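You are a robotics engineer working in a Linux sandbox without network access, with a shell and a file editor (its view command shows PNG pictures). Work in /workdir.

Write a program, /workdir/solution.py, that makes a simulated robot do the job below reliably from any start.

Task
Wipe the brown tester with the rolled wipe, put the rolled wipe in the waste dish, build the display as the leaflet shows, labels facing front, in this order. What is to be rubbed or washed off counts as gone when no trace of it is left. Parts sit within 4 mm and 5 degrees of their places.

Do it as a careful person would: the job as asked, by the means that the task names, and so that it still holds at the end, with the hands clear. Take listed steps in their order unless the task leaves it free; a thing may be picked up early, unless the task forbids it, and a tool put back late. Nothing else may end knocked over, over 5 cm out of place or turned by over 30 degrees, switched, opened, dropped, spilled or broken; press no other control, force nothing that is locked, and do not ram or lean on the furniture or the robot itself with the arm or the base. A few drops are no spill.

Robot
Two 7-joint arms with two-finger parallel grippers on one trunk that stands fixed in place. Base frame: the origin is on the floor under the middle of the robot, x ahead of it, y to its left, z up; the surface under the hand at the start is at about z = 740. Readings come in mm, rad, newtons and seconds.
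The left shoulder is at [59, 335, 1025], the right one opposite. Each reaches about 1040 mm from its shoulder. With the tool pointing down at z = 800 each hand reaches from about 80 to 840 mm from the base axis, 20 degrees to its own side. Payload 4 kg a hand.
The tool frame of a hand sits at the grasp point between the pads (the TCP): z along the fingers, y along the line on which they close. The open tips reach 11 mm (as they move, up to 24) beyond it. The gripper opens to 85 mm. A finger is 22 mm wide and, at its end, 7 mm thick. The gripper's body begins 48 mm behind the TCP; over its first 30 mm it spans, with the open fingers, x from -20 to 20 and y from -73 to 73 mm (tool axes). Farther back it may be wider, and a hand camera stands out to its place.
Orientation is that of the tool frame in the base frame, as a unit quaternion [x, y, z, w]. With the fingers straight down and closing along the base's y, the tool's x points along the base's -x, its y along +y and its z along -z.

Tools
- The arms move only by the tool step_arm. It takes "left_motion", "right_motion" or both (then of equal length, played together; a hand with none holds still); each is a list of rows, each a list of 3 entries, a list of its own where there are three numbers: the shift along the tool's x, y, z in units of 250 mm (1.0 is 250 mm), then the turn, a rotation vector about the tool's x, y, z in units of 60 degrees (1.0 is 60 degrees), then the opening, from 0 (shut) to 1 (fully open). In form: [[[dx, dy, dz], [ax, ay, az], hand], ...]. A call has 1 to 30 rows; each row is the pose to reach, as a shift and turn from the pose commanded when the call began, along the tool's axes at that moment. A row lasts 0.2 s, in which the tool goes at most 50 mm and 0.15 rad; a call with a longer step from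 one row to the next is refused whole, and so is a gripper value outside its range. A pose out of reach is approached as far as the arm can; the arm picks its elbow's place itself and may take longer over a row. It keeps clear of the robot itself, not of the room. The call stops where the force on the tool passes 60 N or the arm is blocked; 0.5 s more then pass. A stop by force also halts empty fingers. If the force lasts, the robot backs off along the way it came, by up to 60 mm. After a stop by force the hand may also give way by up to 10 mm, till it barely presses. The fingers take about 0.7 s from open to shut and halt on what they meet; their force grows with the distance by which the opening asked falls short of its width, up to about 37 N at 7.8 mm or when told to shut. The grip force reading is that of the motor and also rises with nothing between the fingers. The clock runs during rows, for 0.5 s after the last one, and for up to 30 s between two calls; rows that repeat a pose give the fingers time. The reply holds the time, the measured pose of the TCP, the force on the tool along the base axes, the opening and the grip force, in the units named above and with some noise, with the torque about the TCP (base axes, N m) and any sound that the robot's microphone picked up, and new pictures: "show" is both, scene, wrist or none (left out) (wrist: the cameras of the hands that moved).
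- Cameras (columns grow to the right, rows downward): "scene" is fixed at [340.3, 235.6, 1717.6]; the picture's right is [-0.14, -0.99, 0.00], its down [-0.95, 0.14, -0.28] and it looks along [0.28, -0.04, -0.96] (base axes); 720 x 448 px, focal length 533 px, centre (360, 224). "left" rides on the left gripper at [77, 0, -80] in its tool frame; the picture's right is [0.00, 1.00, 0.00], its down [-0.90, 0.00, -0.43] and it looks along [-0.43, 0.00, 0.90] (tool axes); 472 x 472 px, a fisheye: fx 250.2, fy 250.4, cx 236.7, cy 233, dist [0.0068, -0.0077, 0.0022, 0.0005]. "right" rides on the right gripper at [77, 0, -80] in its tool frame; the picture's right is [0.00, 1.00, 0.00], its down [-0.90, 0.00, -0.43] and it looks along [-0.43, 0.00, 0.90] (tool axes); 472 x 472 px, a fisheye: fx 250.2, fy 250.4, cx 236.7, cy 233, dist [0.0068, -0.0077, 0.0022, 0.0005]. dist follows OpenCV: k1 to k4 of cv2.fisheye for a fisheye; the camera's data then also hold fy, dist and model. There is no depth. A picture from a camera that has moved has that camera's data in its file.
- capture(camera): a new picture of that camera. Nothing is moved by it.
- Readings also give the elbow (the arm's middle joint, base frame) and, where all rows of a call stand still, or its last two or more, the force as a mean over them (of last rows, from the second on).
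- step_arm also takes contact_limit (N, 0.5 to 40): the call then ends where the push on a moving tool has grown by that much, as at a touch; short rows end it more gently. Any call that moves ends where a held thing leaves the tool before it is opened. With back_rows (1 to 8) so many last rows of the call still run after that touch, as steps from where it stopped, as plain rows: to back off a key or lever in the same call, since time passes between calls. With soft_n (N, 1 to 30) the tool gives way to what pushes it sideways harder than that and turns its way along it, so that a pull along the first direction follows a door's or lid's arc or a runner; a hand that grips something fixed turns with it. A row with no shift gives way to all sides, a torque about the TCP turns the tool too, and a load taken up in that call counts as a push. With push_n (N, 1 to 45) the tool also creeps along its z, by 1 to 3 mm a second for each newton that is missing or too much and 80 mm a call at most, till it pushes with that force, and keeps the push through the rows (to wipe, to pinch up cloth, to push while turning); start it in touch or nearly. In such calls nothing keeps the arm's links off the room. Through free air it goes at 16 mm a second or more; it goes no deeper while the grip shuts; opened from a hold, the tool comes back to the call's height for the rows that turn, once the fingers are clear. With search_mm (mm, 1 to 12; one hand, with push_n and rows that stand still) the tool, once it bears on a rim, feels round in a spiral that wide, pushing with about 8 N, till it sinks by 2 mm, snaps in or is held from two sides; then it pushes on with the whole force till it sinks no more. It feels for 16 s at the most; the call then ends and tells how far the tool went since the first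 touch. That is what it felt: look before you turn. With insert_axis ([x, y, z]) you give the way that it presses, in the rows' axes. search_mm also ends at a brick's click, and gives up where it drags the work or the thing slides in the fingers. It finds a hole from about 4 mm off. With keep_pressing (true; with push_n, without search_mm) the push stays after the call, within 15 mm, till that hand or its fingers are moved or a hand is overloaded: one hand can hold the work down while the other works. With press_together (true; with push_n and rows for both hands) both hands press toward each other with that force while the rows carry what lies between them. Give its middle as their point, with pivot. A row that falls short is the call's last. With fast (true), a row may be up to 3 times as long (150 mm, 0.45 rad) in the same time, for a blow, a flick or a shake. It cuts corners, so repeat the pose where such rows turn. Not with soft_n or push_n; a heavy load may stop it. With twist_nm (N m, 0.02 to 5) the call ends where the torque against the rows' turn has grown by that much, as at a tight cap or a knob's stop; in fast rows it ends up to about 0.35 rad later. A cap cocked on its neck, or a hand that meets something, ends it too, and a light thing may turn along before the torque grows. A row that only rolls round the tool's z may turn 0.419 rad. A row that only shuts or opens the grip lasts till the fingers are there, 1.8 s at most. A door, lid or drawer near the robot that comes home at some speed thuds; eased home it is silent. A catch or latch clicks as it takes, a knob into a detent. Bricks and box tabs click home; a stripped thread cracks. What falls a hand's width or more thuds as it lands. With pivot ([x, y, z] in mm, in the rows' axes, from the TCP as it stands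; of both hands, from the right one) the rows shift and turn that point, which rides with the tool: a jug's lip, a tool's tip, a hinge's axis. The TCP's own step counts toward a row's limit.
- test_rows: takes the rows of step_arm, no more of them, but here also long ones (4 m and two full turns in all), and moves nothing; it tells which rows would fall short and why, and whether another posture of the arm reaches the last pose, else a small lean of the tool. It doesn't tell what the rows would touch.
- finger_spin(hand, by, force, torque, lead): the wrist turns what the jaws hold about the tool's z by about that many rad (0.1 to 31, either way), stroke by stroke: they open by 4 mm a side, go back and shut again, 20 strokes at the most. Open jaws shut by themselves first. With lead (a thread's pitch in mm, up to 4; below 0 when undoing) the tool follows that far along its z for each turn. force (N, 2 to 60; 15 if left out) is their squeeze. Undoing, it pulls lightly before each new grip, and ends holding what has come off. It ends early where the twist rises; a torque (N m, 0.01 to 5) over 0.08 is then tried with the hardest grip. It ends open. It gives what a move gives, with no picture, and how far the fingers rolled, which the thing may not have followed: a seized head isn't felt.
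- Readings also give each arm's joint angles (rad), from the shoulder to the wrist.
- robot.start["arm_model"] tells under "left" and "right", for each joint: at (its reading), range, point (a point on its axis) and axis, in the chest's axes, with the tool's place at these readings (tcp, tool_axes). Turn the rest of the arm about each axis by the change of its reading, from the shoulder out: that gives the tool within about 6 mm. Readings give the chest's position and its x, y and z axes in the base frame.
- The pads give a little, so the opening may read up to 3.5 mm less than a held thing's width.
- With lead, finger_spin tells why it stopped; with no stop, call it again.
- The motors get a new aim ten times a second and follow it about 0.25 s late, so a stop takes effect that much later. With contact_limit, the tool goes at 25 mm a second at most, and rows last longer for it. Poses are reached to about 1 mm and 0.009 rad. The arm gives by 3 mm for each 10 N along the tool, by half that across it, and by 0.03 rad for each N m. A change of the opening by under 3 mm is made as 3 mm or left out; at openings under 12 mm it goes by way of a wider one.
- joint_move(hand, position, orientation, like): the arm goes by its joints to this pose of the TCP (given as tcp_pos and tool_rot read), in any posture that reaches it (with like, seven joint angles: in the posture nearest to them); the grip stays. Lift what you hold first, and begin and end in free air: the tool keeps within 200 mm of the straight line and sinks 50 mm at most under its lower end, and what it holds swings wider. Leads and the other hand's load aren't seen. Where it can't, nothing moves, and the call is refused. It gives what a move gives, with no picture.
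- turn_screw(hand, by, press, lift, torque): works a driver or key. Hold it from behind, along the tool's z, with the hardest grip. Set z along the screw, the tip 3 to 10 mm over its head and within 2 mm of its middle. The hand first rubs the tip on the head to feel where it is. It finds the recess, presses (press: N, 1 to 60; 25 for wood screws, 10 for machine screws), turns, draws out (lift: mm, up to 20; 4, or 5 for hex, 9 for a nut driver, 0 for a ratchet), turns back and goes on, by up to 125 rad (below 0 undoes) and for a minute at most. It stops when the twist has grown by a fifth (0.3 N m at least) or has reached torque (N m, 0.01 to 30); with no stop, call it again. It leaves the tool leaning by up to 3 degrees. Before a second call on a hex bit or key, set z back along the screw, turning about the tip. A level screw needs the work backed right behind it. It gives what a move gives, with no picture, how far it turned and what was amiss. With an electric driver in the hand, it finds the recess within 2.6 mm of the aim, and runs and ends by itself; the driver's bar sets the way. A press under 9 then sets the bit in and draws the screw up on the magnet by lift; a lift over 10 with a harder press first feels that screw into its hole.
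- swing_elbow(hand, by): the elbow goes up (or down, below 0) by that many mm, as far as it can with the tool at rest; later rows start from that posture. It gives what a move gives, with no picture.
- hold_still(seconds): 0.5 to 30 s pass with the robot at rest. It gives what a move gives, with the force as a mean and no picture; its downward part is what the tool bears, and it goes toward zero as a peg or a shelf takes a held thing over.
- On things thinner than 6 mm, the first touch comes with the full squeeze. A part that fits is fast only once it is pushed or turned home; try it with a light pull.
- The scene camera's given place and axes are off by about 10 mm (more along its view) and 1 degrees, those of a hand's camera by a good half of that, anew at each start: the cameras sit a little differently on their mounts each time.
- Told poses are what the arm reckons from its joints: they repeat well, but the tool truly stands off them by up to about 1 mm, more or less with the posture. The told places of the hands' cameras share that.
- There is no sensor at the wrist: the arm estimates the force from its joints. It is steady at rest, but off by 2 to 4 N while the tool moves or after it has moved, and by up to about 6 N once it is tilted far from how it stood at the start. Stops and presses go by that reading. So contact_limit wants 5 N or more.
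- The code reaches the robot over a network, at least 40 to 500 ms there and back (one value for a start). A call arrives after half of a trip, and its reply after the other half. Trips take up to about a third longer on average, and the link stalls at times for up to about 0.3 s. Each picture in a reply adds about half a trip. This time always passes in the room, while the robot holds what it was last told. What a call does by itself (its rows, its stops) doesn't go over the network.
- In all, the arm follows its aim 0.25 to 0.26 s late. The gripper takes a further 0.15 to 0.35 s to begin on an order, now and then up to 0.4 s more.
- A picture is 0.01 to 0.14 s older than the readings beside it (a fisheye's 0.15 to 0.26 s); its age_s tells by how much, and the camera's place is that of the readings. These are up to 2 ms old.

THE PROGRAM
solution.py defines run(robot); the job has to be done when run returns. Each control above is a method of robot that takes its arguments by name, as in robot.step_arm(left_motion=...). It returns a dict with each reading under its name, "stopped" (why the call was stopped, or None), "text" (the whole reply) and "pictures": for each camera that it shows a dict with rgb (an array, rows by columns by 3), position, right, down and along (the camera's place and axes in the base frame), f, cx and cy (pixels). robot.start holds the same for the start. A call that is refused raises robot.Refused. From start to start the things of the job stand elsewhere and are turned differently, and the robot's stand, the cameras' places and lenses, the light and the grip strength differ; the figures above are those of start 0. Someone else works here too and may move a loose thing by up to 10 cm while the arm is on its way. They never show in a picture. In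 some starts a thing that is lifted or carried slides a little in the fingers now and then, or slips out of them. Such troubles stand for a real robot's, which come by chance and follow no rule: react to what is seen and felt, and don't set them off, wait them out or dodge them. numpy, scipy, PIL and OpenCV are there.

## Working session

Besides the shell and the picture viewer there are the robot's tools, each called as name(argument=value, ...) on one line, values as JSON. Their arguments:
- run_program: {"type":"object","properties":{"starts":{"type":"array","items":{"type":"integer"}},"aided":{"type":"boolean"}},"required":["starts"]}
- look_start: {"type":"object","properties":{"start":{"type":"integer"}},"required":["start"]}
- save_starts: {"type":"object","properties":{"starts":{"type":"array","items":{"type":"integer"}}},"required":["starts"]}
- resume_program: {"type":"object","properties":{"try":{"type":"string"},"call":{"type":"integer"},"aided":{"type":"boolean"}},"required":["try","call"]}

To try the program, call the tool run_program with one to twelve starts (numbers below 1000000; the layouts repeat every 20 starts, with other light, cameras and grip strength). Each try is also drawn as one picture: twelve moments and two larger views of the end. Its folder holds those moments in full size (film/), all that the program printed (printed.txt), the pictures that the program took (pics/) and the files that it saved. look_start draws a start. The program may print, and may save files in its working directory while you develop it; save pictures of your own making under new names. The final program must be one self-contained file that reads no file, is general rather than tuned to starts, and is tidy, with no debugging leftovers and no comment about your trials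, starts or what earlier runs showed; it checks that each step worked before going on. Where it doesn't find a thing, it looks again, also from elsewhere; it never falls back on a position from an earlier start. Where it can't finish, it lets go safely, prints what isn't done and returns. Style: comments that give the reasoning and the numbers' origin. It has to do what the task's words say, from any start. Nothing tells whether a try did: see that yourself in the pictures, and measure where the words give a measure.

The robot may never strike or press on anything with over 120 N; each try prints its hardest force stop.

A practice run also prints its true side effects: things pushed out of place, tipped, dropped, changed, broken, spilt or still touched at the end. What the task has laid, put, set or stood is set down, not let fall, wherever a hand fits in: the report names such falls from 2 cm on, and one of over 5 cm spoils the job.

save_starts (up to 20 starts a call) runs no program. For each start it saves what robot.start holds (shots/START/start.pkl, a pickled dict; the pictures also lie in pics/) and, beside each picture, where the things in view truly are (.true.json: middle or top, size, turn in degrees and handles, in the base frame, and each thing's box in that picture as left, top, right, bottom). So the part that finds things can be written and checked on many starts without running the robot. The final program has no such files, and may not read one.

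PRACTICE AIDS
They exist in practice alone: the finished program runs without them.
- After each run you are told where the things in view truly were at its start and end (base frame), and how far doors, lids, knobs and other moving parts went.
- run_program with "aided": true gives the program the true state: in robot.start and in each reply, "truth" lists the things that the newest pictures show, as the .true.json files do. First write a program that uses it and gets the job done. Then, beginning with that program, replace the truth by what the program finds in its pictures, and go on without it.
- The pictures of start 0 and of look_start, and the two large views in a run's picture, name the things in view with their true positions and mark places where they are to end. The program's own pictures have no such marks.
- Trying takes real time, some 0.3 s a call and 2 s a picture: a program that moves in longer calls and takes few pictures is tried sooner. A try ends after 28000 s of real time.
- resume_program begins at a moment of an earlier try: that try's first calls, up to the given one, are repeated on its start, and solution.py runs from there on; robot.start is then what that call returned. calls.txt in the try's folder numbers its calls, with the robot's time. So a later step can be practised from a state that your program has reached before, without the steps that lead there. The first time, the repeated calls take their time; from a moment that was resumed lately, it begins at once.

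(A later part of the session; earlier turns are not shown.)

```bash
cd /workdir; cat src/a_*.py src/b_*.py
```

```text
import colorsys
import contextlib
import itertools

import cv2
import numpy as np
from scipy import ndimage
from scipy.optimize import least_squares
from scipy.spatial.transform import Rotation

# ---------------------------------------------------------------------------
# Geometry. Lengths are in mm, angles in degrees unless named otherwise.
# ---------------------------------------------------------------------------

X, Y, Z = np.eye(3)
FLAT = X + Y  # multiplying by this drops a vector's height


def unit(v):
    return v / (np.linalg.norm(v, axis=-1, keepdims=True) + 1e-12)


def turn(axis, degrees):
    return spin(np.radians(degrees) * np.asarray(axis, float))


def spin(rotation_vector):
    return Rotation.from_rotvec(rotation_vector).as_matrix()


def rotation_vector(matrix):
    return Rotation.from_matrix(matrix).as_rotvec()


def azimuth(v):
    return np.degrees(np.arctan2(v[..., 1], v[..., 0]))


def wrap(degrees, period=360):
    return (degrees + period / 2) % period - period / 2


class Pose:
    """A rigid frame: origin p, and axes as the columns of R."""

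    def __init__(self, p=(0, 0, 0), R=np.eye(3)):
        self.p, self.R = np.array(p, float), R

    def __mul__(self, other):
        return Pose(self.at(other.p), self.R @ other.R)

    def __add__(self, shift):
        return Pose(self.p + shift, self.R)

    def inverse(self):
        return Pose(-self.p @ self.R, self.R.T)

    def at(self, points):
        return np.asarray(points, float) @ self.R.T + self.p

    def local(self, points):
        return (np.asarray(points, float) - self.p) @ self.R

    def nudged(self, d):
        """Shifted by d[:3] and turned by d[3:] (rad), both in its own axes."""
        return self * Pose(d[:3], spin(d[3:]))

    def offset(self, other):
        """The nudge that leads from this pose to the other."""
        return np.r_[self.local(other.p), rotation_vector(self.R.T @ other.R)]

    def turned(self, R, about=None):
        about = self.p if about is None else about
        return Pose(about + R @ (self.p - about), R @ self.R)

    def toward(self, other, share):
        return self.nudged(self.offset(other) * share)

    @property
    def yaw(self):
        return azimuth(self.R[:, 0])

    @property
    def tilt(self):
        return np.degrees(np.arccos(np.clip(self.R[2, 2], -1, 1)))


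def standing(x, y, z, yaw):
    return Pose((x, y, z), turn(Z, yaw))


def box(x, y, z):
    """A box from three ranges; a single number r stands for -r to r."""
    return np.array([(-r, r) if np.isscalar(r) else r for r in (x, y, z)], float).T


def in_sight(eye, points, solids):
    """Which points no solid hides from the eye. A solid is a pose with its boxes."""
    free = np.ones(len(points), bool)
    for pose, boxes in solids:
        origin = pose.local(eye)
        ray = pose.local(points) - origin + 1e-9
        for low, high in boxes:
            a, b = (low - origin) / ray, (high - origin) / ray
            enter, leave = np.minimum(a, b).max(-1), np.maximum(a, b).min(-1)
            free &= (enter > leave) | (enter < 0) | (enter > 1)
    return free


def blocks(solids):
    """The solids' boxes as arrays of middles, of axes (as rows) and of half sizes."""
    found = [(pose.at((low + high) / 2), pose.R.T, (high - low) / 2) for pose, boxes in solids for low, high in boxes]
    return map(np.array, zip(*found))


def clearance(poses, body, solids, enough=40):
    """For each pose, how near the body (solids that ride on the pose) comes to the other solids.

    Two boxes are at least as far apart as their shadows on any line. The lines
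    tried are those of the separating axis theorem, so no thin plate is missed.
    """
    (middles, axes, halves), (centres, other_axes, other_halves) = blocks(body), blocks(solids)
    turns = np.array([pose.R.T for pose in poses])
    middles, axes = np.array([pose.p for pose in poses])[:, None] + middles @ turns, axes @ turns[:, None]
    arms, other_arms = axes * halves[..., None], other_axes * other_halves[..., None]
    extent = np.abs(arms).sum(-2)[:, :, None] + np.abs(other_arms).sum(-2)
    n, a, b = (np.abs(middles[:, :, None] - centres) < extent + enough).all(-1).nonzero()
    u, v = axes[n, a], other_axes[b]
    lines = np.concatenate([u, v, unit(np.cross(u[:, :, None], v[:, None])).reshape(-1, 9, 3)], 1)
    vectors = np.concatenate([(middles[n, a] - centres[b])[:, None], arms[n, a], other_arms[b]], 1)
    shadows = np.abs(lines @ vectors.transpose(0, 2, 1))
    gaps = np.full(len(poses), float(enough))
    np.minimum.at(gaps, n, (shadows[..., 0] - shadows[..., 1:].sum(-1)).max(1))
    return gaps


# ---------------------------------------------------------------------------
# The shapes of the things, measured in calibrated pictures. Each has its
# origin under its middle, z up, its width along x and its front toward -y.
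# ---------------------------------------------------------------------------

def along_loop(corners, spacing):
    """Points, tangents and outward normals along an anticlockwise polygon."""
    parts = []
    for a, b in zip(corners, np.roll(corners, -1, 0)):
        count = int(np.linalg.norm(b - a) / spacing + 0.4)
        tangent = unit(b - a)
        parts += [(a + (b - a) * (k + 0.5) / count, tangent, tangent[::-1] * (1, -1)) for k in range(count)]
    return np.array(parts).transpose(1, 0, 2)


def rim(x, y, z, width, depth, corner=0, hole=False, spacing=5):
    """The straight sides of a level rectangle, less its rounded corners."""
    half = np.array([width, depth]) / 2
    points, tangents, outward = along_loop(half * [(-1, -1), (1, -1), (1, 1), (-1, 1)], spacing)
    straight = np.abs(points * tangents).sum(1) < np.abs(tangents) @ half - corner
    flat = np.stack([points + (x, y), tangents, -outward if hole else outward])[:, straight]
    edges = np.pad(flat, ((0, 0), (0, 0), (0, 1)))
    edges[0, :, 2] = z
    return edges


class Rims:
    """A thing that is known by the rims of its level faces."""

    def __init__(self, rims, boxes, shade, hiders=()):
        self.edges, self.boxes, self.shade, self.hiders = np.concatenate(rims, 1), boxes, shade, hiders

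    def outline(self, eye):
        return self.edges

    def level_edges(self):
        return self.edges[0, ::2], self.edges[2, ::2]


class Plate:
    """A flat part, from its outline (x, z) and its thickness.

    A dark part (one with a `shade`) shows best by its silhouette. Bare wood has the
    colour of what lies behind it, and shows by the creases between its faces too.
    """

    def __init__(self, corners, thickness, boxes, shade):
        self.thickness, self.boxes, self.shade, self.hiders = thickness, boxes, shade, ()
        edges = np.insert(along_loop(np.array(corners, float), 4), 1, 0, axis=2)
        self.edges = edges[:, edges[0, :, 2] > 1]  # holders and slots hide the lower edge

    def outline(self, eye):
        points, tangents, outward = self.edges
        parts = []
        for face in (Y, -Y):
            edge = points + face * self.thickness / 2
            wide, narrow = (eye - edge) @ face > 0, ((eye - edge) * outward).sum(1) > 0
            shows = wide | narrow if self.shade is None else wide != narrow
            parts.append(np.stack([edge, tangents, outward + face])[:, shows])
        return np.concatenate(parts, 1)

    def level_edges(self):
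        top = self.edges[0, self.edges[2, :, 2] > 0.99]
        top = top[(top[:, 2, None] == top[:, 2]).sum(1) > 2][::2]  # not the floors of notches
        sides = np.repeat([Y, -Y], len(top), 0)
        return np.tile(top, (2, 1)) + sides * self.thickness / 2, sides


class Oval:
    """A bottle: rows of height, half width and half depth of its oval sections."""

    def __init__(self, rows, squareness, boxes, shade=None):
        self.rows, self.power, self.boxes, self.shade, self.hiders = np.array(rows, float), squareness, boxes, shade, ()
        self.height = self.rows[-1, 0]
        levels = np.unique(np.r_[self.rows[:, 0], np.arange(2, self.height, 3)])
        self.skin = self.surface(levels[:, None], np.arange(0, 360, 7.5))
        around = np.roll(self.skin, -1, 1) - np.roll(self.skin, 1, 1)
        self.normals = unit(np.cross(around, np.gradient(self.skin, axis=0)))
        self.normals[0], self.normals[-1] = -Z, Z

    def halves(self, z):
        return [np.interp(z, self.rows[:, 0], self.rows[:, k]) for k in (1, 2)]

    def surface(self, z, degrees):
        (a, b), c, s = self.halves(z), np.cos(np.radians(degrees)), np.sin(np.radians(degrees))
        radius = (np.abs(c) ** self.power + np.abs(s) ** self.power) ** (-1 / self.power)
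        return np.stack(np.broadcast_arrays(a * radius * c, b * radius * s, z), -1)

    def outline(self, eye):
        """The outline runs where the skin turns away from the eye."""
        facing = (unit(eye - self.skin) * self.normals).sum(-1)
        grid = np.concatenate([self.skin, self.normals, facing[..., None]], -1)
        pairs = np.concatenate([np.stack([grid, np.roll(grid, 1, 1)]).reshape(2, -1, 7),
                                np.stack([grid[:-1], grid[1:]]).reshape(2, -1, 7)], 1)
        a, b = pairs[:, pairs[0, :, 6] * pairs[1, :, 6] < 0]
        crossing = a + (b - a) * (a[:, 6] / (a[:, 6] - b[:, 6]))[:, None]
        points, normals = crossing[:, :3], crossing[:, 3:6]
        ahead = points[:, None] + unit(eye - points)[:, None] * np.arange(4, 130, 5)[:, None]
        width, depth = self.halves(ahead[..., 2])
        inside = np.abs(ahead[..., 0] / width) ** self.power + np.abs(ahead[..., 1] / depth) ** self.power < 0.9
        clear = ~(inside & (ahead[..., 2] > 0) & (ahead[..., 2] < self.height)).any(1)
        return np.stack([points, unit(np.cross(normals, eye - points)), normals])[:, clear]

    def level_edges(self):
        ring = self.surface(self.height - 4, np.arange(0, 360, 10))
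        return ring, np.cross(np.roll(ring, -1, 0) - np.roll(ring, 1, 0), Z)


def hand_boxes(opening):
    """The hand's bulk in tool axes; the fingers swing forward as they shut."""
    g = opening / 2
    tip = 24 - 13 * (g / 42.5) ** 2.5
    finger = [((g, g + 9), 11, (tip - 12, tip)), ((g, g + 15), 11, (tip - 38, tip - 12)),
              ((g, g + 18), 14, (tip - 45, tip - 33)), ((min(g, 8 + g / 2), g + 32), 20, (-48, tip - 42))]
    return ([box(x, sorted((s * y[0], s * y[1])), z) for y, x, z in finger for s in (1, -1)]
            + [box(20, 64 + g / 4, (-100, -48)), box(40, 42, (-150, -98))])


# Behind the palm: the wrist, the hand camera, the plug opposite to it, and the arm's own camera.
WRIST_BOXES = [box(46, 46, (-350, -150)), box((40, 101), 20, (-130, -79)), box((-58, -28), 20, (-123, -83)),
               box((40, 86), 45, (-182, -132))]
FOREARM_BOXES = [box(55, 55, (-50, 360))]  # from the elbow on

DECK, STEP = 21, 46  # heights of the base's deck and of its back row's step
SLOT_X = 108
POCKETS = {"pink": (-64, 24), "teal": (0, 24), "orange": (64, 24), "brown": (-45, -24), "grey": (45, -24)}
RED, GREEN, BLUE = np.eye(3)

# The base's lit wood is redder than the table and than its own shaded hollows.
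BASE = Rims([rim(0, 0, DECK, 248, 144, 5), rim(0, 24, STEP, 196.2, 46, 5)]
            + [rim(s * SLOT_X, 0, DECK, 7.1, 126, 1, True, 4) for s in (1, -1)]
            + [rim(x, y, *((STEP, 55.6, 38.5) if y > 0 else (DECK, 64.2, 40.3)), 6, True) for x, y in POCKETS.values()],
            [box(124, 72, (0, DECK)), box(98, (1, 47), (0, STEP))], RED,
            hiders=[box(97.5, (1.5, 46.5), (0, STEP - 0.5))])

TALL = Oval([(0, 22, 14.2), (4, 24.1, 15.8), (20, 24.9, 16.3), (75, 25, 16), (88, 23.5, 15.8), (100, 20.3, 13.6),
             (110, 16.9, 11.7), (118, 15.4, 9.8), (134, 14.4, 9.6), (141, 14.1, 9.8), (144, 12.5, 8.5)], 2.75,
            [box(25, 16.5, (0, 100)), box(20, 13.5, (100, 116)), box(15, 11, (116, 144))])
SHORT = Oval([(0, 26.6, 15.6), (4, 28.5, 16.6), (20, 28.8, 16.9), (35, 27.7, 16.4), (50, 26.4, 15.3), (63, 25, 15.1),
              (75, 26.2, 15.5), (85, 27, 16.3), (100, 27.4, 15.4), (108, 25.9, 15.1), (113, 21.4, 13), (116, 11.6, 6.7)],
             2.65, [box(29, 17, (0, 116))])
CHEEK = Plate([(-62, 0), (62, 0), (62, 125), (54.5, 125), (54.5, 99), (49.5, 99), (49.5, 125), (35, 125),
               (-30, 45), (-49.5, 45), (-49.5, 25), (-54.5, 25), (-54.5, 45), (-62, 45)], 6,
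              [box((-62, -30), 3, (0, 45)), box((-30, 2), 3, (0, 85)), box((2, 62), 3, (0, 125))], None)
HEADER = Plate([(-122, 0), (122, 0), (122, 115), (-122, 115)], 4, [box(122, 2, (0, 115))], -RED)
RAIL = Plate([(-122, 0), (122, 0), (122, 32), (-122, 32)], 4, [box(122, 2, (0, 32))], -RED)
DISH = Rims([rim(0, 0, 26.5, 159, 68.5, 12)], [box(80, 35, (0, 28))], None)
WIPE = Rims([rim(0, 0, 10, 105, 25, 0, spacing=3)], [box(53, 14, (0, 20))], BLUE)
```

```bash
cd /workdir; cat src/c_*.py src/d_*.py
```

```text
# ---------------------------------------------------------------------------
# Vision: known shapes are fitted to the edges in the hand cameras' pictures.
# ---------------------------------------------------------------------------

class View:
    """One picture of a hand camera. `mounts` holds each camera's correction."""

    def __init__(self, hand, picture, solids, mounts):
        self.hand, self.lens, self.solids, self.mounts = hand, picture, solids, mounts
        self.image = cv2.GaussianBlur(picture["rgb"].astype(np.float32), (0, 0), 0.7)
        axes = np.array([picture[k] for k in ("right", "down", "along")], float).T
        self.told = Pose(picture["position"], Rotation.from_matrix(axes).as_matrix())

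    @property
    def camera(self):
        return self.told * self.mounts[self.hand]

    def project(self, points):
        """OpenCV's fisheye model."""
        c, lens = self.camera.local(points), self.lens
        radius = np.hypot(c[..., 0], c[..., 1]) + 1e-9
        angle = np.arctan2(radius, c[..., 2])
        bent = angle * np.polyval([*lens["dist"][::-1], 1], np.minimum(angle, 1.3) ** 2)
        return c[..., :2] * (bent / radius)[..., None] * (lens["f"], lens["fy"]) + (lens["cx"], lens["cy"])

    def colours(self, pixels):
        flat = pixels.reshape(len(pixels), -1, 2).astype(np.float32)
        seen = cv2.remap(self.image, flat, None, cv2.INTER_LINEAR, borderMode=cv2.BORDER_REPLICATE)
        return seen.reshape(*pixels.shape[:-1], 3)

    def sees(self, points, solids=()):
        """Which points lie in the lit disc (radius 255 px) with nothing in between."""
        pixels = self.project(points) - 236
        free = (np.abs(pixels).max(-1) < 230) & (np.linalg.norm(pixels, axis=-1) < 245)
        free[free] = in_sight(self.camera.p, points[free], [*self.solids, *solids])
        return free


def contrast(before, after, shade):
    """Edge strength: the change of colour, relative to the brightness there.

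    Where the shape's colour tells which way the change must go (`shade`, from
    outside to inside), edges that go the other way don't count.
    """
    step = before - after
    size = np.linalg.norm(step, axis=-1) / 1.7 if shade is None else np.maximum(step @ shade, 0)
    return size, size / ((before + after).mean(-1) / 2 + 20)


def edge_offsets(view, pixels, normals, shade, window):
    """Distance in px to the likeliest edge along each normal, and its credit (0 to 1)."""
    steps = np.arange(-2 * window - 2, 2 * window + 2.1, 0.5)
    along = normals[:, ::-1] * (1, -1)
    grid = (pixels[:, None, None] + steps[:, None, None] * normals[:, None, None]
            + np.array([-1.5, 0, 1.5])[:, None] * along[:, None, None])
    line = view.colours(grid).mean(2)
    size, strength = contrast(line[:, :-2], line[:, 2:], shade)
    left, middle, right = size[:, :-2], size[:, 1:-1], size[:, 2:]
    place = steps[2:-2] + 0.25 * (right - left) / np.maximum(2 * middle - left - right, 1e-3)
    # Grain gives strengths of about 0.015, faint real edges about 0.05.
    credit = strength[:, 1:-1] ** 2 / (strength[:, 1:-1] ** 2 + 0.05 ** 2)
    credit *= (middle >= left) & (middle > right)
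    best = (credit * np.exp(-0.5 * np.minimum(place / window, 9) ** 2)).argmax(1)
    rows = np.arange(len(best))
    return place[rows, best], credit[rows, best]


def measure(shape, pose, view, solids, window):
    """For each visible outline point: its edge's offset, credit and slope by the pose."""
    points, tangents, outward = shape.outline(pose.local(view.camera.p))
    seen = view.sees(pose.at(points), [*solids, (pose, shape.hiders)])
    if not seen.any():
        return np.zeros(0), np.zeros(0), np.zeros((0, 6))
    points, tangents, outward = points[seen], tangents[seen], outward[seen]
    pixels = view.project(pose.at(points))
    slopes = (view.project(pose.at(points[:, None] + 0.1 * np.eye(3))) - pixels[:, None]) / 0.1
    normals = unit(np.einsum("ni,nij->nj", tangents, slopes))[:, ::-1] * (1, -1)
    pull = np.einsum("nij,nj->ni", slopes, normals)
    sign = np.where((pull * outward).sum(1) < 0, -1, 1)[:, None]
    offsets, credit = edge_offsets(view, pixels, normals * sign, shape.shade, window)
    return offsets, credit, np.hstack([pull, np.cross(points, pull)]) * sign


class Fit:
    """A shape's pose, refined on the pictures' edges within a given spread.

    `spread` is how far each of the six coordinates may differ from the guess
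    (mm, then degrees; about the shape's own axes). `support` is the share of
    the visible outline that lies on an edge, `count` the number of its points.
    """

    def __init__(self, shape, guess, views, spread, solids=(), windows=(4, 3, 2, 1.5, 1, 1)):
        prior = np.diag(np.r_[spread[:3], np.radians(spread[3:])] ** -2.0)
        self.pose = guess
        for window in windows:
            found = [measure(shape, self.pose, view, solids, window) for view in views]
            offsets, credit, slopes = (np.concatenate(part) for part in zip(*found))
            step = np.zeros(6)
            for _ in range(4):
                misses = offsets - slopes @ step
                weights = credit / (1 + (2 * misses / window) ** 2) / window ** 2
                self.information = slopes.T @ (slopes * weights[:, None])
                step = np.linalg.solve(self.information + prior,
                                       slopes.T @ (weights * offsets) - prior @ guess.offset(self.pose))
            self.pose = self.pose.nudged(step)
        self.count = len(offsets)
        self.support = (credit * np.exp(-0.5 * misses ** 2)).sum() / max(self.count, 1)


def search(shape, views, centre, reach, yaws, keep, solids=(), cell=2.0):
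    """The `keep` best upright poses within `reach` (x, y) of centre, with their scores.

    The pictures are laid onto the planes of the shape's level edges. There an
    edge looks the same from everywhere, so the evidence of all pictures can be
    added up and the shape's edges slid over it.
    """
    points, outward = shape.level_edges()
    rim = int(np.linalg.norm(points[:, :2], axis=1).max() / cell) + 2
    nx, ny = (int(r / cell) for r in reach)
    xs, ys = (c + cell * np.arange(-n - rim, n + rim + 1) for c, n in zip(centre, (nx, ny)))
    bins = 24
    evidence = {}
    for height in np.unique(points[:, 2]):
        plane = np.stack(np.broadcast_arrays(xs[:, None], ys, centre[2] + height), -1)
        total, looks = np.zeros((bins, len(xs), len(ys)), np.float32), 1.0
        for view in views:
            seen = view.sees(plane[::4, ::4], solids).repeat(4, 0).repeat(4, 1)[:len(xs), :len(ys)]
            if seen.any():
                laid = cv2.GaussianBlur(view.colours(view.project(plane)), (0, 0), 0.6)
                gx, gy = (np.gradient(laid, axis=k) / (laid.mean(-1, keepdims=True) + 20) for k in (0, 1))
                mix = np.eye(3) / 1.7 if shape.shade is None else -np.array([shape.shade]).T
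                gx, gy = (gx @ mix).astype(np.float32), (gy @ mix).astype(np.float32)
                energy = (gx ** 2 + gy ** 2).sum(-1) + 1e-9
                credit = seen * energy / (energy + 0.05 ** 2)
                for k, a in enumerate(np.arange(bins) * 2 * np.pi / bins):
                    part = gx * np.float32(np.cos(a)) + gy * np.float32(np.sin(a))
                    part = part if shape.shade is None else np.maximum(part, 0)
                    total[k] += credit * (((part ** 2).sum(-1) / energy) ** 4 - 0.15)
                looks = looks + seen
        evidence[height] = total / np.float32(looks)
    scores = np.zeros((len(yaws), 2 * nx + 1, 2 * ny + 1), np.float32)
    for score, yaw in zip(scores, yaws):
        cells = np.round(points @ turn(Z, yaw).T / cell).astype(int) + rim
        facing = np.round((azimuth(outward) + yaw) * bins / 360).astype(int) % bins
        for (i, j, _), k, height in zip(cells, facing, points[:, 2]):
            score += evidence[height][k, i:i + 2 * nx + 1, j:j + 2 * ny + 1]
    best = scores.max(0) / len(points)
    peaks = np.argwhere(best == ndimage.maximum_filter(best, int(20 / cell) | 1))
    peaks = sorted(map(tuple, peaks), key=lambda ij: -best[ij])[:keep]
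    return [(standing(xs[i + rim], ys[j + rim], centre[2], yaws[scores[:, i, j].argmax()]), best[i, j])
            for i, j in peaks]


def calibrate(views, guess):
    """How one camera sits on its hand, and where that arm sees the base.

    Each picture of the base tells where the camera was relative to it. With
    the hand turned several ways, only one mount makes all of them agree.
    """
    sightings = []
    for view in views:
        start = search(BASE, [view], guess.p, (26, 26), guess.yaw + np.arange(-4, 5), 1)[0][0]
        fit = Fit(BASE, start, [view], (10, 10, 10, 2, 2, 2))
        if fit.count > 350 and fit.support > 0.6:
            # The arm's own reckoning is off by some tenths of a mm with each posture.
            noise = np.linalg.inv(fit.information) + np.diag([0.2, 0.2, 0.2, 0.0005, 0.0005, 0.0005]) ** 2
            sightings.append((view.told, view.camera.inverse() * fit.pose, np.linalg.inv(np.linalg.cholesky(noise))))

    def unpack(d):
        return Pose().nudged(d[:6]), guess.nudged(np.r_[d[6:8], 0, 0, 0, d[8]])

    def misses(d):
        mount, base = unpack(d)
        errors = [weight @ base.offset(told * mount * seen) for told, seen, weight in sightings]
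        return np.concatenate([*errors, d[:6] / [8, 8, 8, 0.02, 0.02, 0.02], d[6:] / 100])

    solved = least_squares(misses, np.zeros(9), loss="soft_l1", f_scale=2, x_scale="jac")
    return *unpack(solved.x), len(sightings)


def skin_colour(shape, pose, view, heights, angles, solids):
    """The mean colour of a patch of a bottle, and how well the picture shows it (0 to 1)."""
    z, a = np.array(heights, float)[:, None], np.array(angles, float)
    points = shape.surface(z, a)
    normals = unit(np.cross(shape.surface(z, a + 1) - points, points - shape.surface(z - 1, a)))
    eye = pose.local(view.camera.p) - points
    facing = (unit(eye) * normals).sum(-1) * view.sees(pose.at(points), solids)
    sharpness = np.clip(facing * 250 / np.linalg.norm(eye, axis=-1), 0, 1) * (facing > 0.2)
    weights = sharpness[..., None] + 1e-9
    return (view.colours(view.project(pose.at(points))) * weights).sum((0, 1)) / weights.sum(), sharpness.mean()


# ---------------------------------------------------------------------------
# Motion. Link lengths, shoulders and joint limits are those of arm_model.
# ---------------------------------------------------------------------------

UPPER_ARM, FOREARM, HAND_LENGTH = 420.8, 314.4, 309.5
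FULL_STRETCH = UPPER_ARM + FOREARM - 6
JOINT_LIMITS = np.array([3.054, 2.199, 3.054, 2.53, 3.054, 2.042, 3.054])
CAMERA_AT = np.array([77.0, 0, -80])
DOWN = np.diag([1.0, -1, -1])  # fingers down, camera on the +x side
TABLE, TRAY = 740, 748  # the tray and the parts' board are 8 mm thick


class Trouble(Exception):
    """A step went wrong in a way that another try may mend."""


class NoWay(Trouble):
    """No free way leads to a pose."""


class Moved(Trouble):
    """A thing is not where it was."""

    def __init__(self, thing):
        super().__init__(f"the {thing.name} is not where it was")
        self.thing = thing


class Dropped(Moved):
    """A thing has slipped out of the fingers."""


class Thing:
    """Something on the table. `spread` is how freely it stands (see Fit)."""

    def __init__(self, name, shape, pose, spread):
        self.name, self.shape, self.pose, self.spread = name, shape, pose, spread
        self.views = []  # the pictures that show it where it now is
        self.least_support = 0.32  # one close picture gives 0.4 to 0.8 on the thing, under 0.3 beside it
        self.facing = 0  # for a tester: the evidence that its label is on its -y side


class Arm:
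    """One arm. All poses are in a frame common to both: as told, plus `bias`."""

    def __init__(self, name, readings):
        self.name, self.side = name, 1 if name == "left" else -1
        self.shoulder = np.array([60, 335.4 * self.side, 1024.7])
        self.bias = np.zeros(3)
        self.load = self.hold = self.grip = None  # the thing in the fingers, its pose in tool axes, the grip
        self.read(readings)
        self.aim, self.opening = self.pose, 85

    def read(self, reply):
        def own(reading):
            return np.array(reply[f"{self.name}_{reading}"], float)

        self.pose = Pose(own("tcp_pos") + self.bias, Rotation.from_quat(own("tool_rot")).as_matrix())
        self.joints, self.elbow, self.gap = own("joint angles"), own("elbow"), float(own("opening"))
        self.force = own("ft_force")
        if self.load:
            self.load.pose = self.pose * self.hold

    def motion(self, offsets):
        """Rows for step_arm, in its units of 250 mm, 60 degrees and the full opening."""
        return {f"{self.name}_motion": [[(d[:3] / 250).tolist(), (d[3:] / np.radians(60)).tolist(),
                                         float(self.opening / 85)] for d in offsets]}

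    def solids(self):
        """The hand with the wrist, and the forearm."""
        forearm = self.pose.at((0, 0, -HAND_LENGTH)) - self.elbow
        along = Rotation.align_vectors([forearm], [Z])[0].as_matrix()
        return [(self.pose, hand_boxes(self.gap) + WRIST_BOXES), (Pose(self.elbow, along), FOREARM_BOXES)]

    def body(self):
        """The hand and its load, as solids in tool axes."""
        if self.load:
            return [(Pose(), hand_boxes(self.gap) + WRIST_BOXES), (self.hold, self.load.shape.boxes)]
        return [(Pose(), hand_boxes(self.opening) + WRIST_BOXES)]

    def outward(self, point):
        return unit((point - self.shoulder) * FLAT)

    def leaning(self, point, camera_turn, lean):
        """Fingers down at a point, with the wrist leaning back toward the shoulder."""
        outward = self.outward(point)
        return turn(np.cross(outward, Z), lean) @ turn(Z, azimuth(outward) + camera_turn) @ DOWN

    def stretch(self, pose):
        return np.linalg.norm(pose.p - HAND_LENGTH * pose.R[:, 2] - self.shoulder)

    def within_reach(self, pose):
        """The pose, leaned back about its TCP as far as the arm's length asks."""
        for _ in range(30):
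            excess = self.stretch(pose) - FULL_STRETCH
            if excess < 0.3:
                break
            pose = pose.turned(turn(unit(np.cross(self.shoulder - pose.p, pose.R[:, 2])), excess / 5.4))
        return pose

    def links(self, poses, swivel=33):
        """The axes of upper arm and forearm for each pose. The robot holds its elbow about 33 degrees outward."""
        reach = np.array([pose.at((0, 0, -HAND_LENGTH)) for pose in poses]) - self.shoulder
        length, ahead = np.linalg.norm(reach, axis=1, keepdims=True), unit(reach)
        up = unit(Z - ahead[:, 2:] * ahead)
        out = np.cos(np.radians(swivel)) * up + self.side * np.sin(np.radians(swivel)) * np.cross(up, ahead)
        cosine = np.minimum((UPPER_ARM ** 2 - FOREARM ** 2 + length ** 2) / (2 * length * UPPER_ARM), 0.9999)
        upper = cosine * ahead + np.sqrt(1 - cosine ** 2) * out
        fore = unit(reach - UPPER_ARM * upper)
        hinge = unit(np.cross(upper, fore))
        return [np.stack([np.cross(hinge, link), hinge, link], 2) for link in (upper, fore)]

    def forearms(self, poses):
        return [Pose(self.shoulder + UPPER_ARM * upper[:, 2], fore) for upper, fore in zip(*self.links(poses))]

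    def postures(self, poses):
        """Joint angles for each pose: shoulder and wrist are both z-y-z Euler joints."""
        def euler(M):
            return [np.arctan2(M[:, 1, 2], M[:, 0, 2]), np.arccos(np.clip(M[:, 2, 2], -1, 1)),
                    np.arctan2(M[:, 2, 1], -M[:, 2, 0])]

        upper, fore = self.links(poses)
        elbow = np.arccos((upper[:, :, 2] * fore[:, :, 2]).sum(1))
        wrist = fore.transpose(0, 2, 1) @ np.array([pose.R for pose in poses]) * (-1, -1, 1)
        angles = np.stack([*euler(upper), elbow, *euler(wrist)], 1)
        return angles * ((-1, 1, 1, 1, 1, 1, 1) if self.side > 0 else (1, 1, -1, 1, -1, 1, -1))

    def strain(self, poses, onward=False):
        """0 for an easy pose, growing toward the joints' ends, infinite beyond them.

        With `onward` the poses are a way that starts from the joints as they stand.
        """
        angles = self.postures(poses)
        if onward:
            angles = np.unwrap(np.vstack([self.joints, angles]), axis=0)[1:]
        room = np.column_stack([JOINT_LIMITS[3:] - np.abs(angles[:, 3:]), np.abs(angles[:, 5])])
        stretch = np.array([self.stretch(pose) for pose in poses])
        cost = (np.maximum(1 - room / (0.4, 0.8, 0.3, 0.9, 0.7), 0) ** 2).sum(1)
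        cost += np.maximum(1 - (FULL_STRETCH - stretch) / 30, 0) ** 2
        return np.where((room > (0.05, 0.2, 0.05, 0.2, 0.15)).all(1) & (stretch < FULL_STRETCH + 0.5), cost, np.inf)


def straight(start, end, step=25, angle=0.14):
    """Rows from one pose to another; a row may go 50 mm and 0.15 rad at most."""
    d = start.offset(end)
    count = int(max(np.linalg.norm(d[:3]) / step, np.linalg.norm(d[3:]) / angle)) + 1
    return [start.toward(end, (k + 1) / count) for k in range(count)]


def chain(poses, step=25):
    return [row for a, b in zip(poses, poses[1:]) for row in straight(a, b, step)]


def lean_and_yaw(R):
    """Splits an orientation into the lean from straight down and the turn about the fingers."""
    lean = unit(np.cross(R[:, 2], Z)) * np.arccos(np.clip(-R[2, 2], -1, 1))
    return lean, azimuth((spin(lean).T @ R)[:, 0])


def routes(arm, start, goal):
    """Ways from start to goal, shortest first: up, perhaps back toward the robot, across, down."""
    (lean_a, yaw_a), (lean_b, yaw_b) = lean_and_yaw(start.R), lean_and_yaw(goal.R)
    # The last joint can't pass the place where the camera faces the shoulder.
    roll = np.degrees(arm.joints[6] - arm.postures([goal])[0, 6]) * arm.side
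    sweep = roll + wrap(yaw_b - yaw_a - roll)
    plans = [[start.p, start.p, goal.p, goal.p]]
    for height in max(start.p[2], goal.p[2]) + np.array([0, 35, 70, 110, 150, 200]):
        a, b = start.p * FLAT + height * Z, goal.p * FLAT + height * Z
        for back_a, back_b in ((0, 0), (70, 0), (0, 70), (70, 70), (160, 160)):
            plans.append([start.p, a - back_a * X, b - back_b * X, goal.p])
    for first, a, b, last in sorted(plans, key=lambda plan: np.linalg.norm(np.diff(plan, axis=0), axis=1).sum()):
        count = int(max(np.linalg.norm(b - a) / 25, (abs(sweep) + np.degrees(np.linalg.norm(lean_b - lean_a))) / 8)) + 1
        across = [Pose(a + (b - a) * k, spin(lean_a + (lean_b - lean_a) * k) @ turn(Z, yaw_a + sweep * k) @ DOWN)
                  for k in np.linspace(0, 1, count + 1)]
        rows = [start, *straight(start, across[0]), *across[1:], *straight(across[-1], goal)]
        yield chain([arm.within_reach(row) for row in rows], 45)


class Mover:
    """Moves the arms among the things that are known so far."""

    def __init__(self, robot):
        self.robot = robot
        self.left, self.right = self.arms = Arm("left", robot.start), Arm("right", robot.start)
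        self.things = {}
        # The table with its trays, and the leaflet, which leans away from x = 835 on.
        self.room = [box((460, 1300), 1000, (0, TABLE)), box((830, 900), 1000, (0, 790)),
                     box((890, 1300), 1000, (0, 950))]

    def other(self, arm):
        return self.right if arm is self.left else self.left

    def solids(self, arm=None, skip=()):
        """The things, and the arm other than `arm`, as solids."""
        found = [(thing.pose, thing.shape.boxes) for thing in self.things.values() if thing not in skip]
        return found + self.other(arm).solids() if arm else found

    def gaps(self, arm, poses, skip=()):
        return clearance(poses, arm.bulk(), [(Pose(), self.room), *self.solids(arm, [arm.load, *skip])])

    def call(self, control, **arguments):
        reply = getattr(self.robot, control)(**arguments)
        for arm in self.arms:
            arm.read(reply)
        for arm in self.arms:
            if arm.load and arm.gap < arm.grip.width / 2:
                thing, arm.load = arm.load, None
                for each in self.arms:
                    each.aim = each.pose
                raise Dropped(thing)
        return reply

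    def play(self, paths, **options):
        """Plays rows of poses, one list for each arm. Returns whether a touch ended them."""
        count = max(map(len, paths.values()))
        paths = {arm: path + path[-1:] * (count - len(path)) for arm, path in paths.items()}
        done = 0
        while done < count:
            offsets = {arm: np.array([arm.aim.offset(row) for row in path[done:done + 30]])
                       for arm, path in paths.items()}
            # A call's turn is kept under half a circle, where a rotation vector would flip.
            size = min(np.cumprod(np.linalg.norm(d[:, 3:], axis=1) < 2.9).sum() for d in offsets.values())
            motions = {key: rows for arm in paths for key, rows in arm.motion(offsets[arm][:size]).items()}
            reply = self.call("step_arm", **motions, **options)
            done += size
            for arm, path in paths.items():
                arm.aim = path[done - 1]
                short = np.abs(arm.aim.offset(arm.pose)) > (8, 8, 8, 0.1, 0.1, 0.1)
                if reply["stopped"] or short.any():
                    arm.aim = arm.pose
                if short.any() and not reply["stopped"] and not options:
                    raise Trouble(f"the {arm.name} arm fell short of its aim")
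            if reply["stopped"]:
                if "as was asked" in reply["stopped"]:
                    return True
                if "left the tool" in reply["stopped"]:
                    self.call("hold_still", seconds=1.5)  # the fingers shut, which tells who lost the thing
                raise Trouble(reply["stopped"])
        return False

    def move(self, arm, pose, step=25, **options):
        return self.play({arm: straight(arm.aim, pose, step) + [pose]}, **options)

    def set_opening(self, arm, opening):
        arm.opening = opening
        self.play({arm: [arm.aim]})

    def settle(self, arm, pose, step=25):
        """Goes to a pose and works off most of the mm or so by which the arm misses it."""
        for _ in range(3):
            self.move(arm, pose, step)
            if np.linalg.norm(arm.pose.at([0, 0, 60]) - pose.at([0, 0, 60])) < 0.6:
                break
            arm.aim = arm.aim.toward(arm.pose, 0.6)

    def route(self, arm, goal):
        """The shortest way that keeps 25 mm from everything, or else the roomiest."""
        ends = self.gaps(arm, [arm.aim, goal])
        best, least = None, np.inf
        for rows in routes(arm, arm.aim, goal):
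            strain = arm.strain(rows, onward=True)
            strain = strain[np.isfinite(strain).argmax():]
            if np.isinf(strain).any():
                continue
            gaps = self.gaps(arm, rows)
            from_ends = np.linalg.norm([[row.p - end.p for end in (arm.aim, goal)] for row in rows], axis=2)
            wanted = np.minimum((ends + 0.12 * from_ends).min(1), 25)
            lack = np.maximum(wanted - gaps, 0) / np.maximum(wanted, 4)
            cost = lack.max() + 0.1 * lack.sum() + 0.25 * (strain.max() - strain[[0, -1]].max())
            if lack.max() < 0.65 and cost < least:
                best, least = rows, cost
            if least < 0.1:
                break
        if best is None:
            raise NoWay(f"the {arm.name} arm has no free way to {goal.p.round()}")
        return best

    def travel(self, arm, goal):
        self.play({arm: self.route(arm, goal) + [goal]})

    def repose(self, arm, pose, flipped=False):
        """Goes to a pose by the joints, ending in the usual posture or with the wrist flipped."""
        self.call("joint_move", hand=arm.name, position=(pose.p - arm.bias).tolist(),
                  orientation=Rotation.from_matrix(pose.R).as_quat().tolist(),
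                  like=arm.postures([pose], flipped)[0].tolist())
        arm.aim = pose

    def park(self, arm):
        """Out of the other arm's way, high over the table's front corner."""
        point = np.array([450, 520 * arm.side, 1010.0])
        pose = Pose(point, arm.leaning(point, 60 * arm.side, 0))
        if np.linalg.norm(arm.aim.p - point) > 30:
            self.travel(arm, pose)
            # Near the shoulder the first and third joints can wind up against each other.
            if np.abs(arm.joints - arm.postures([pose])[0]).max() > 1.2:
                with contextlib.suppress(self.robot.Refused):
                    self.repose(arm, pose)
```

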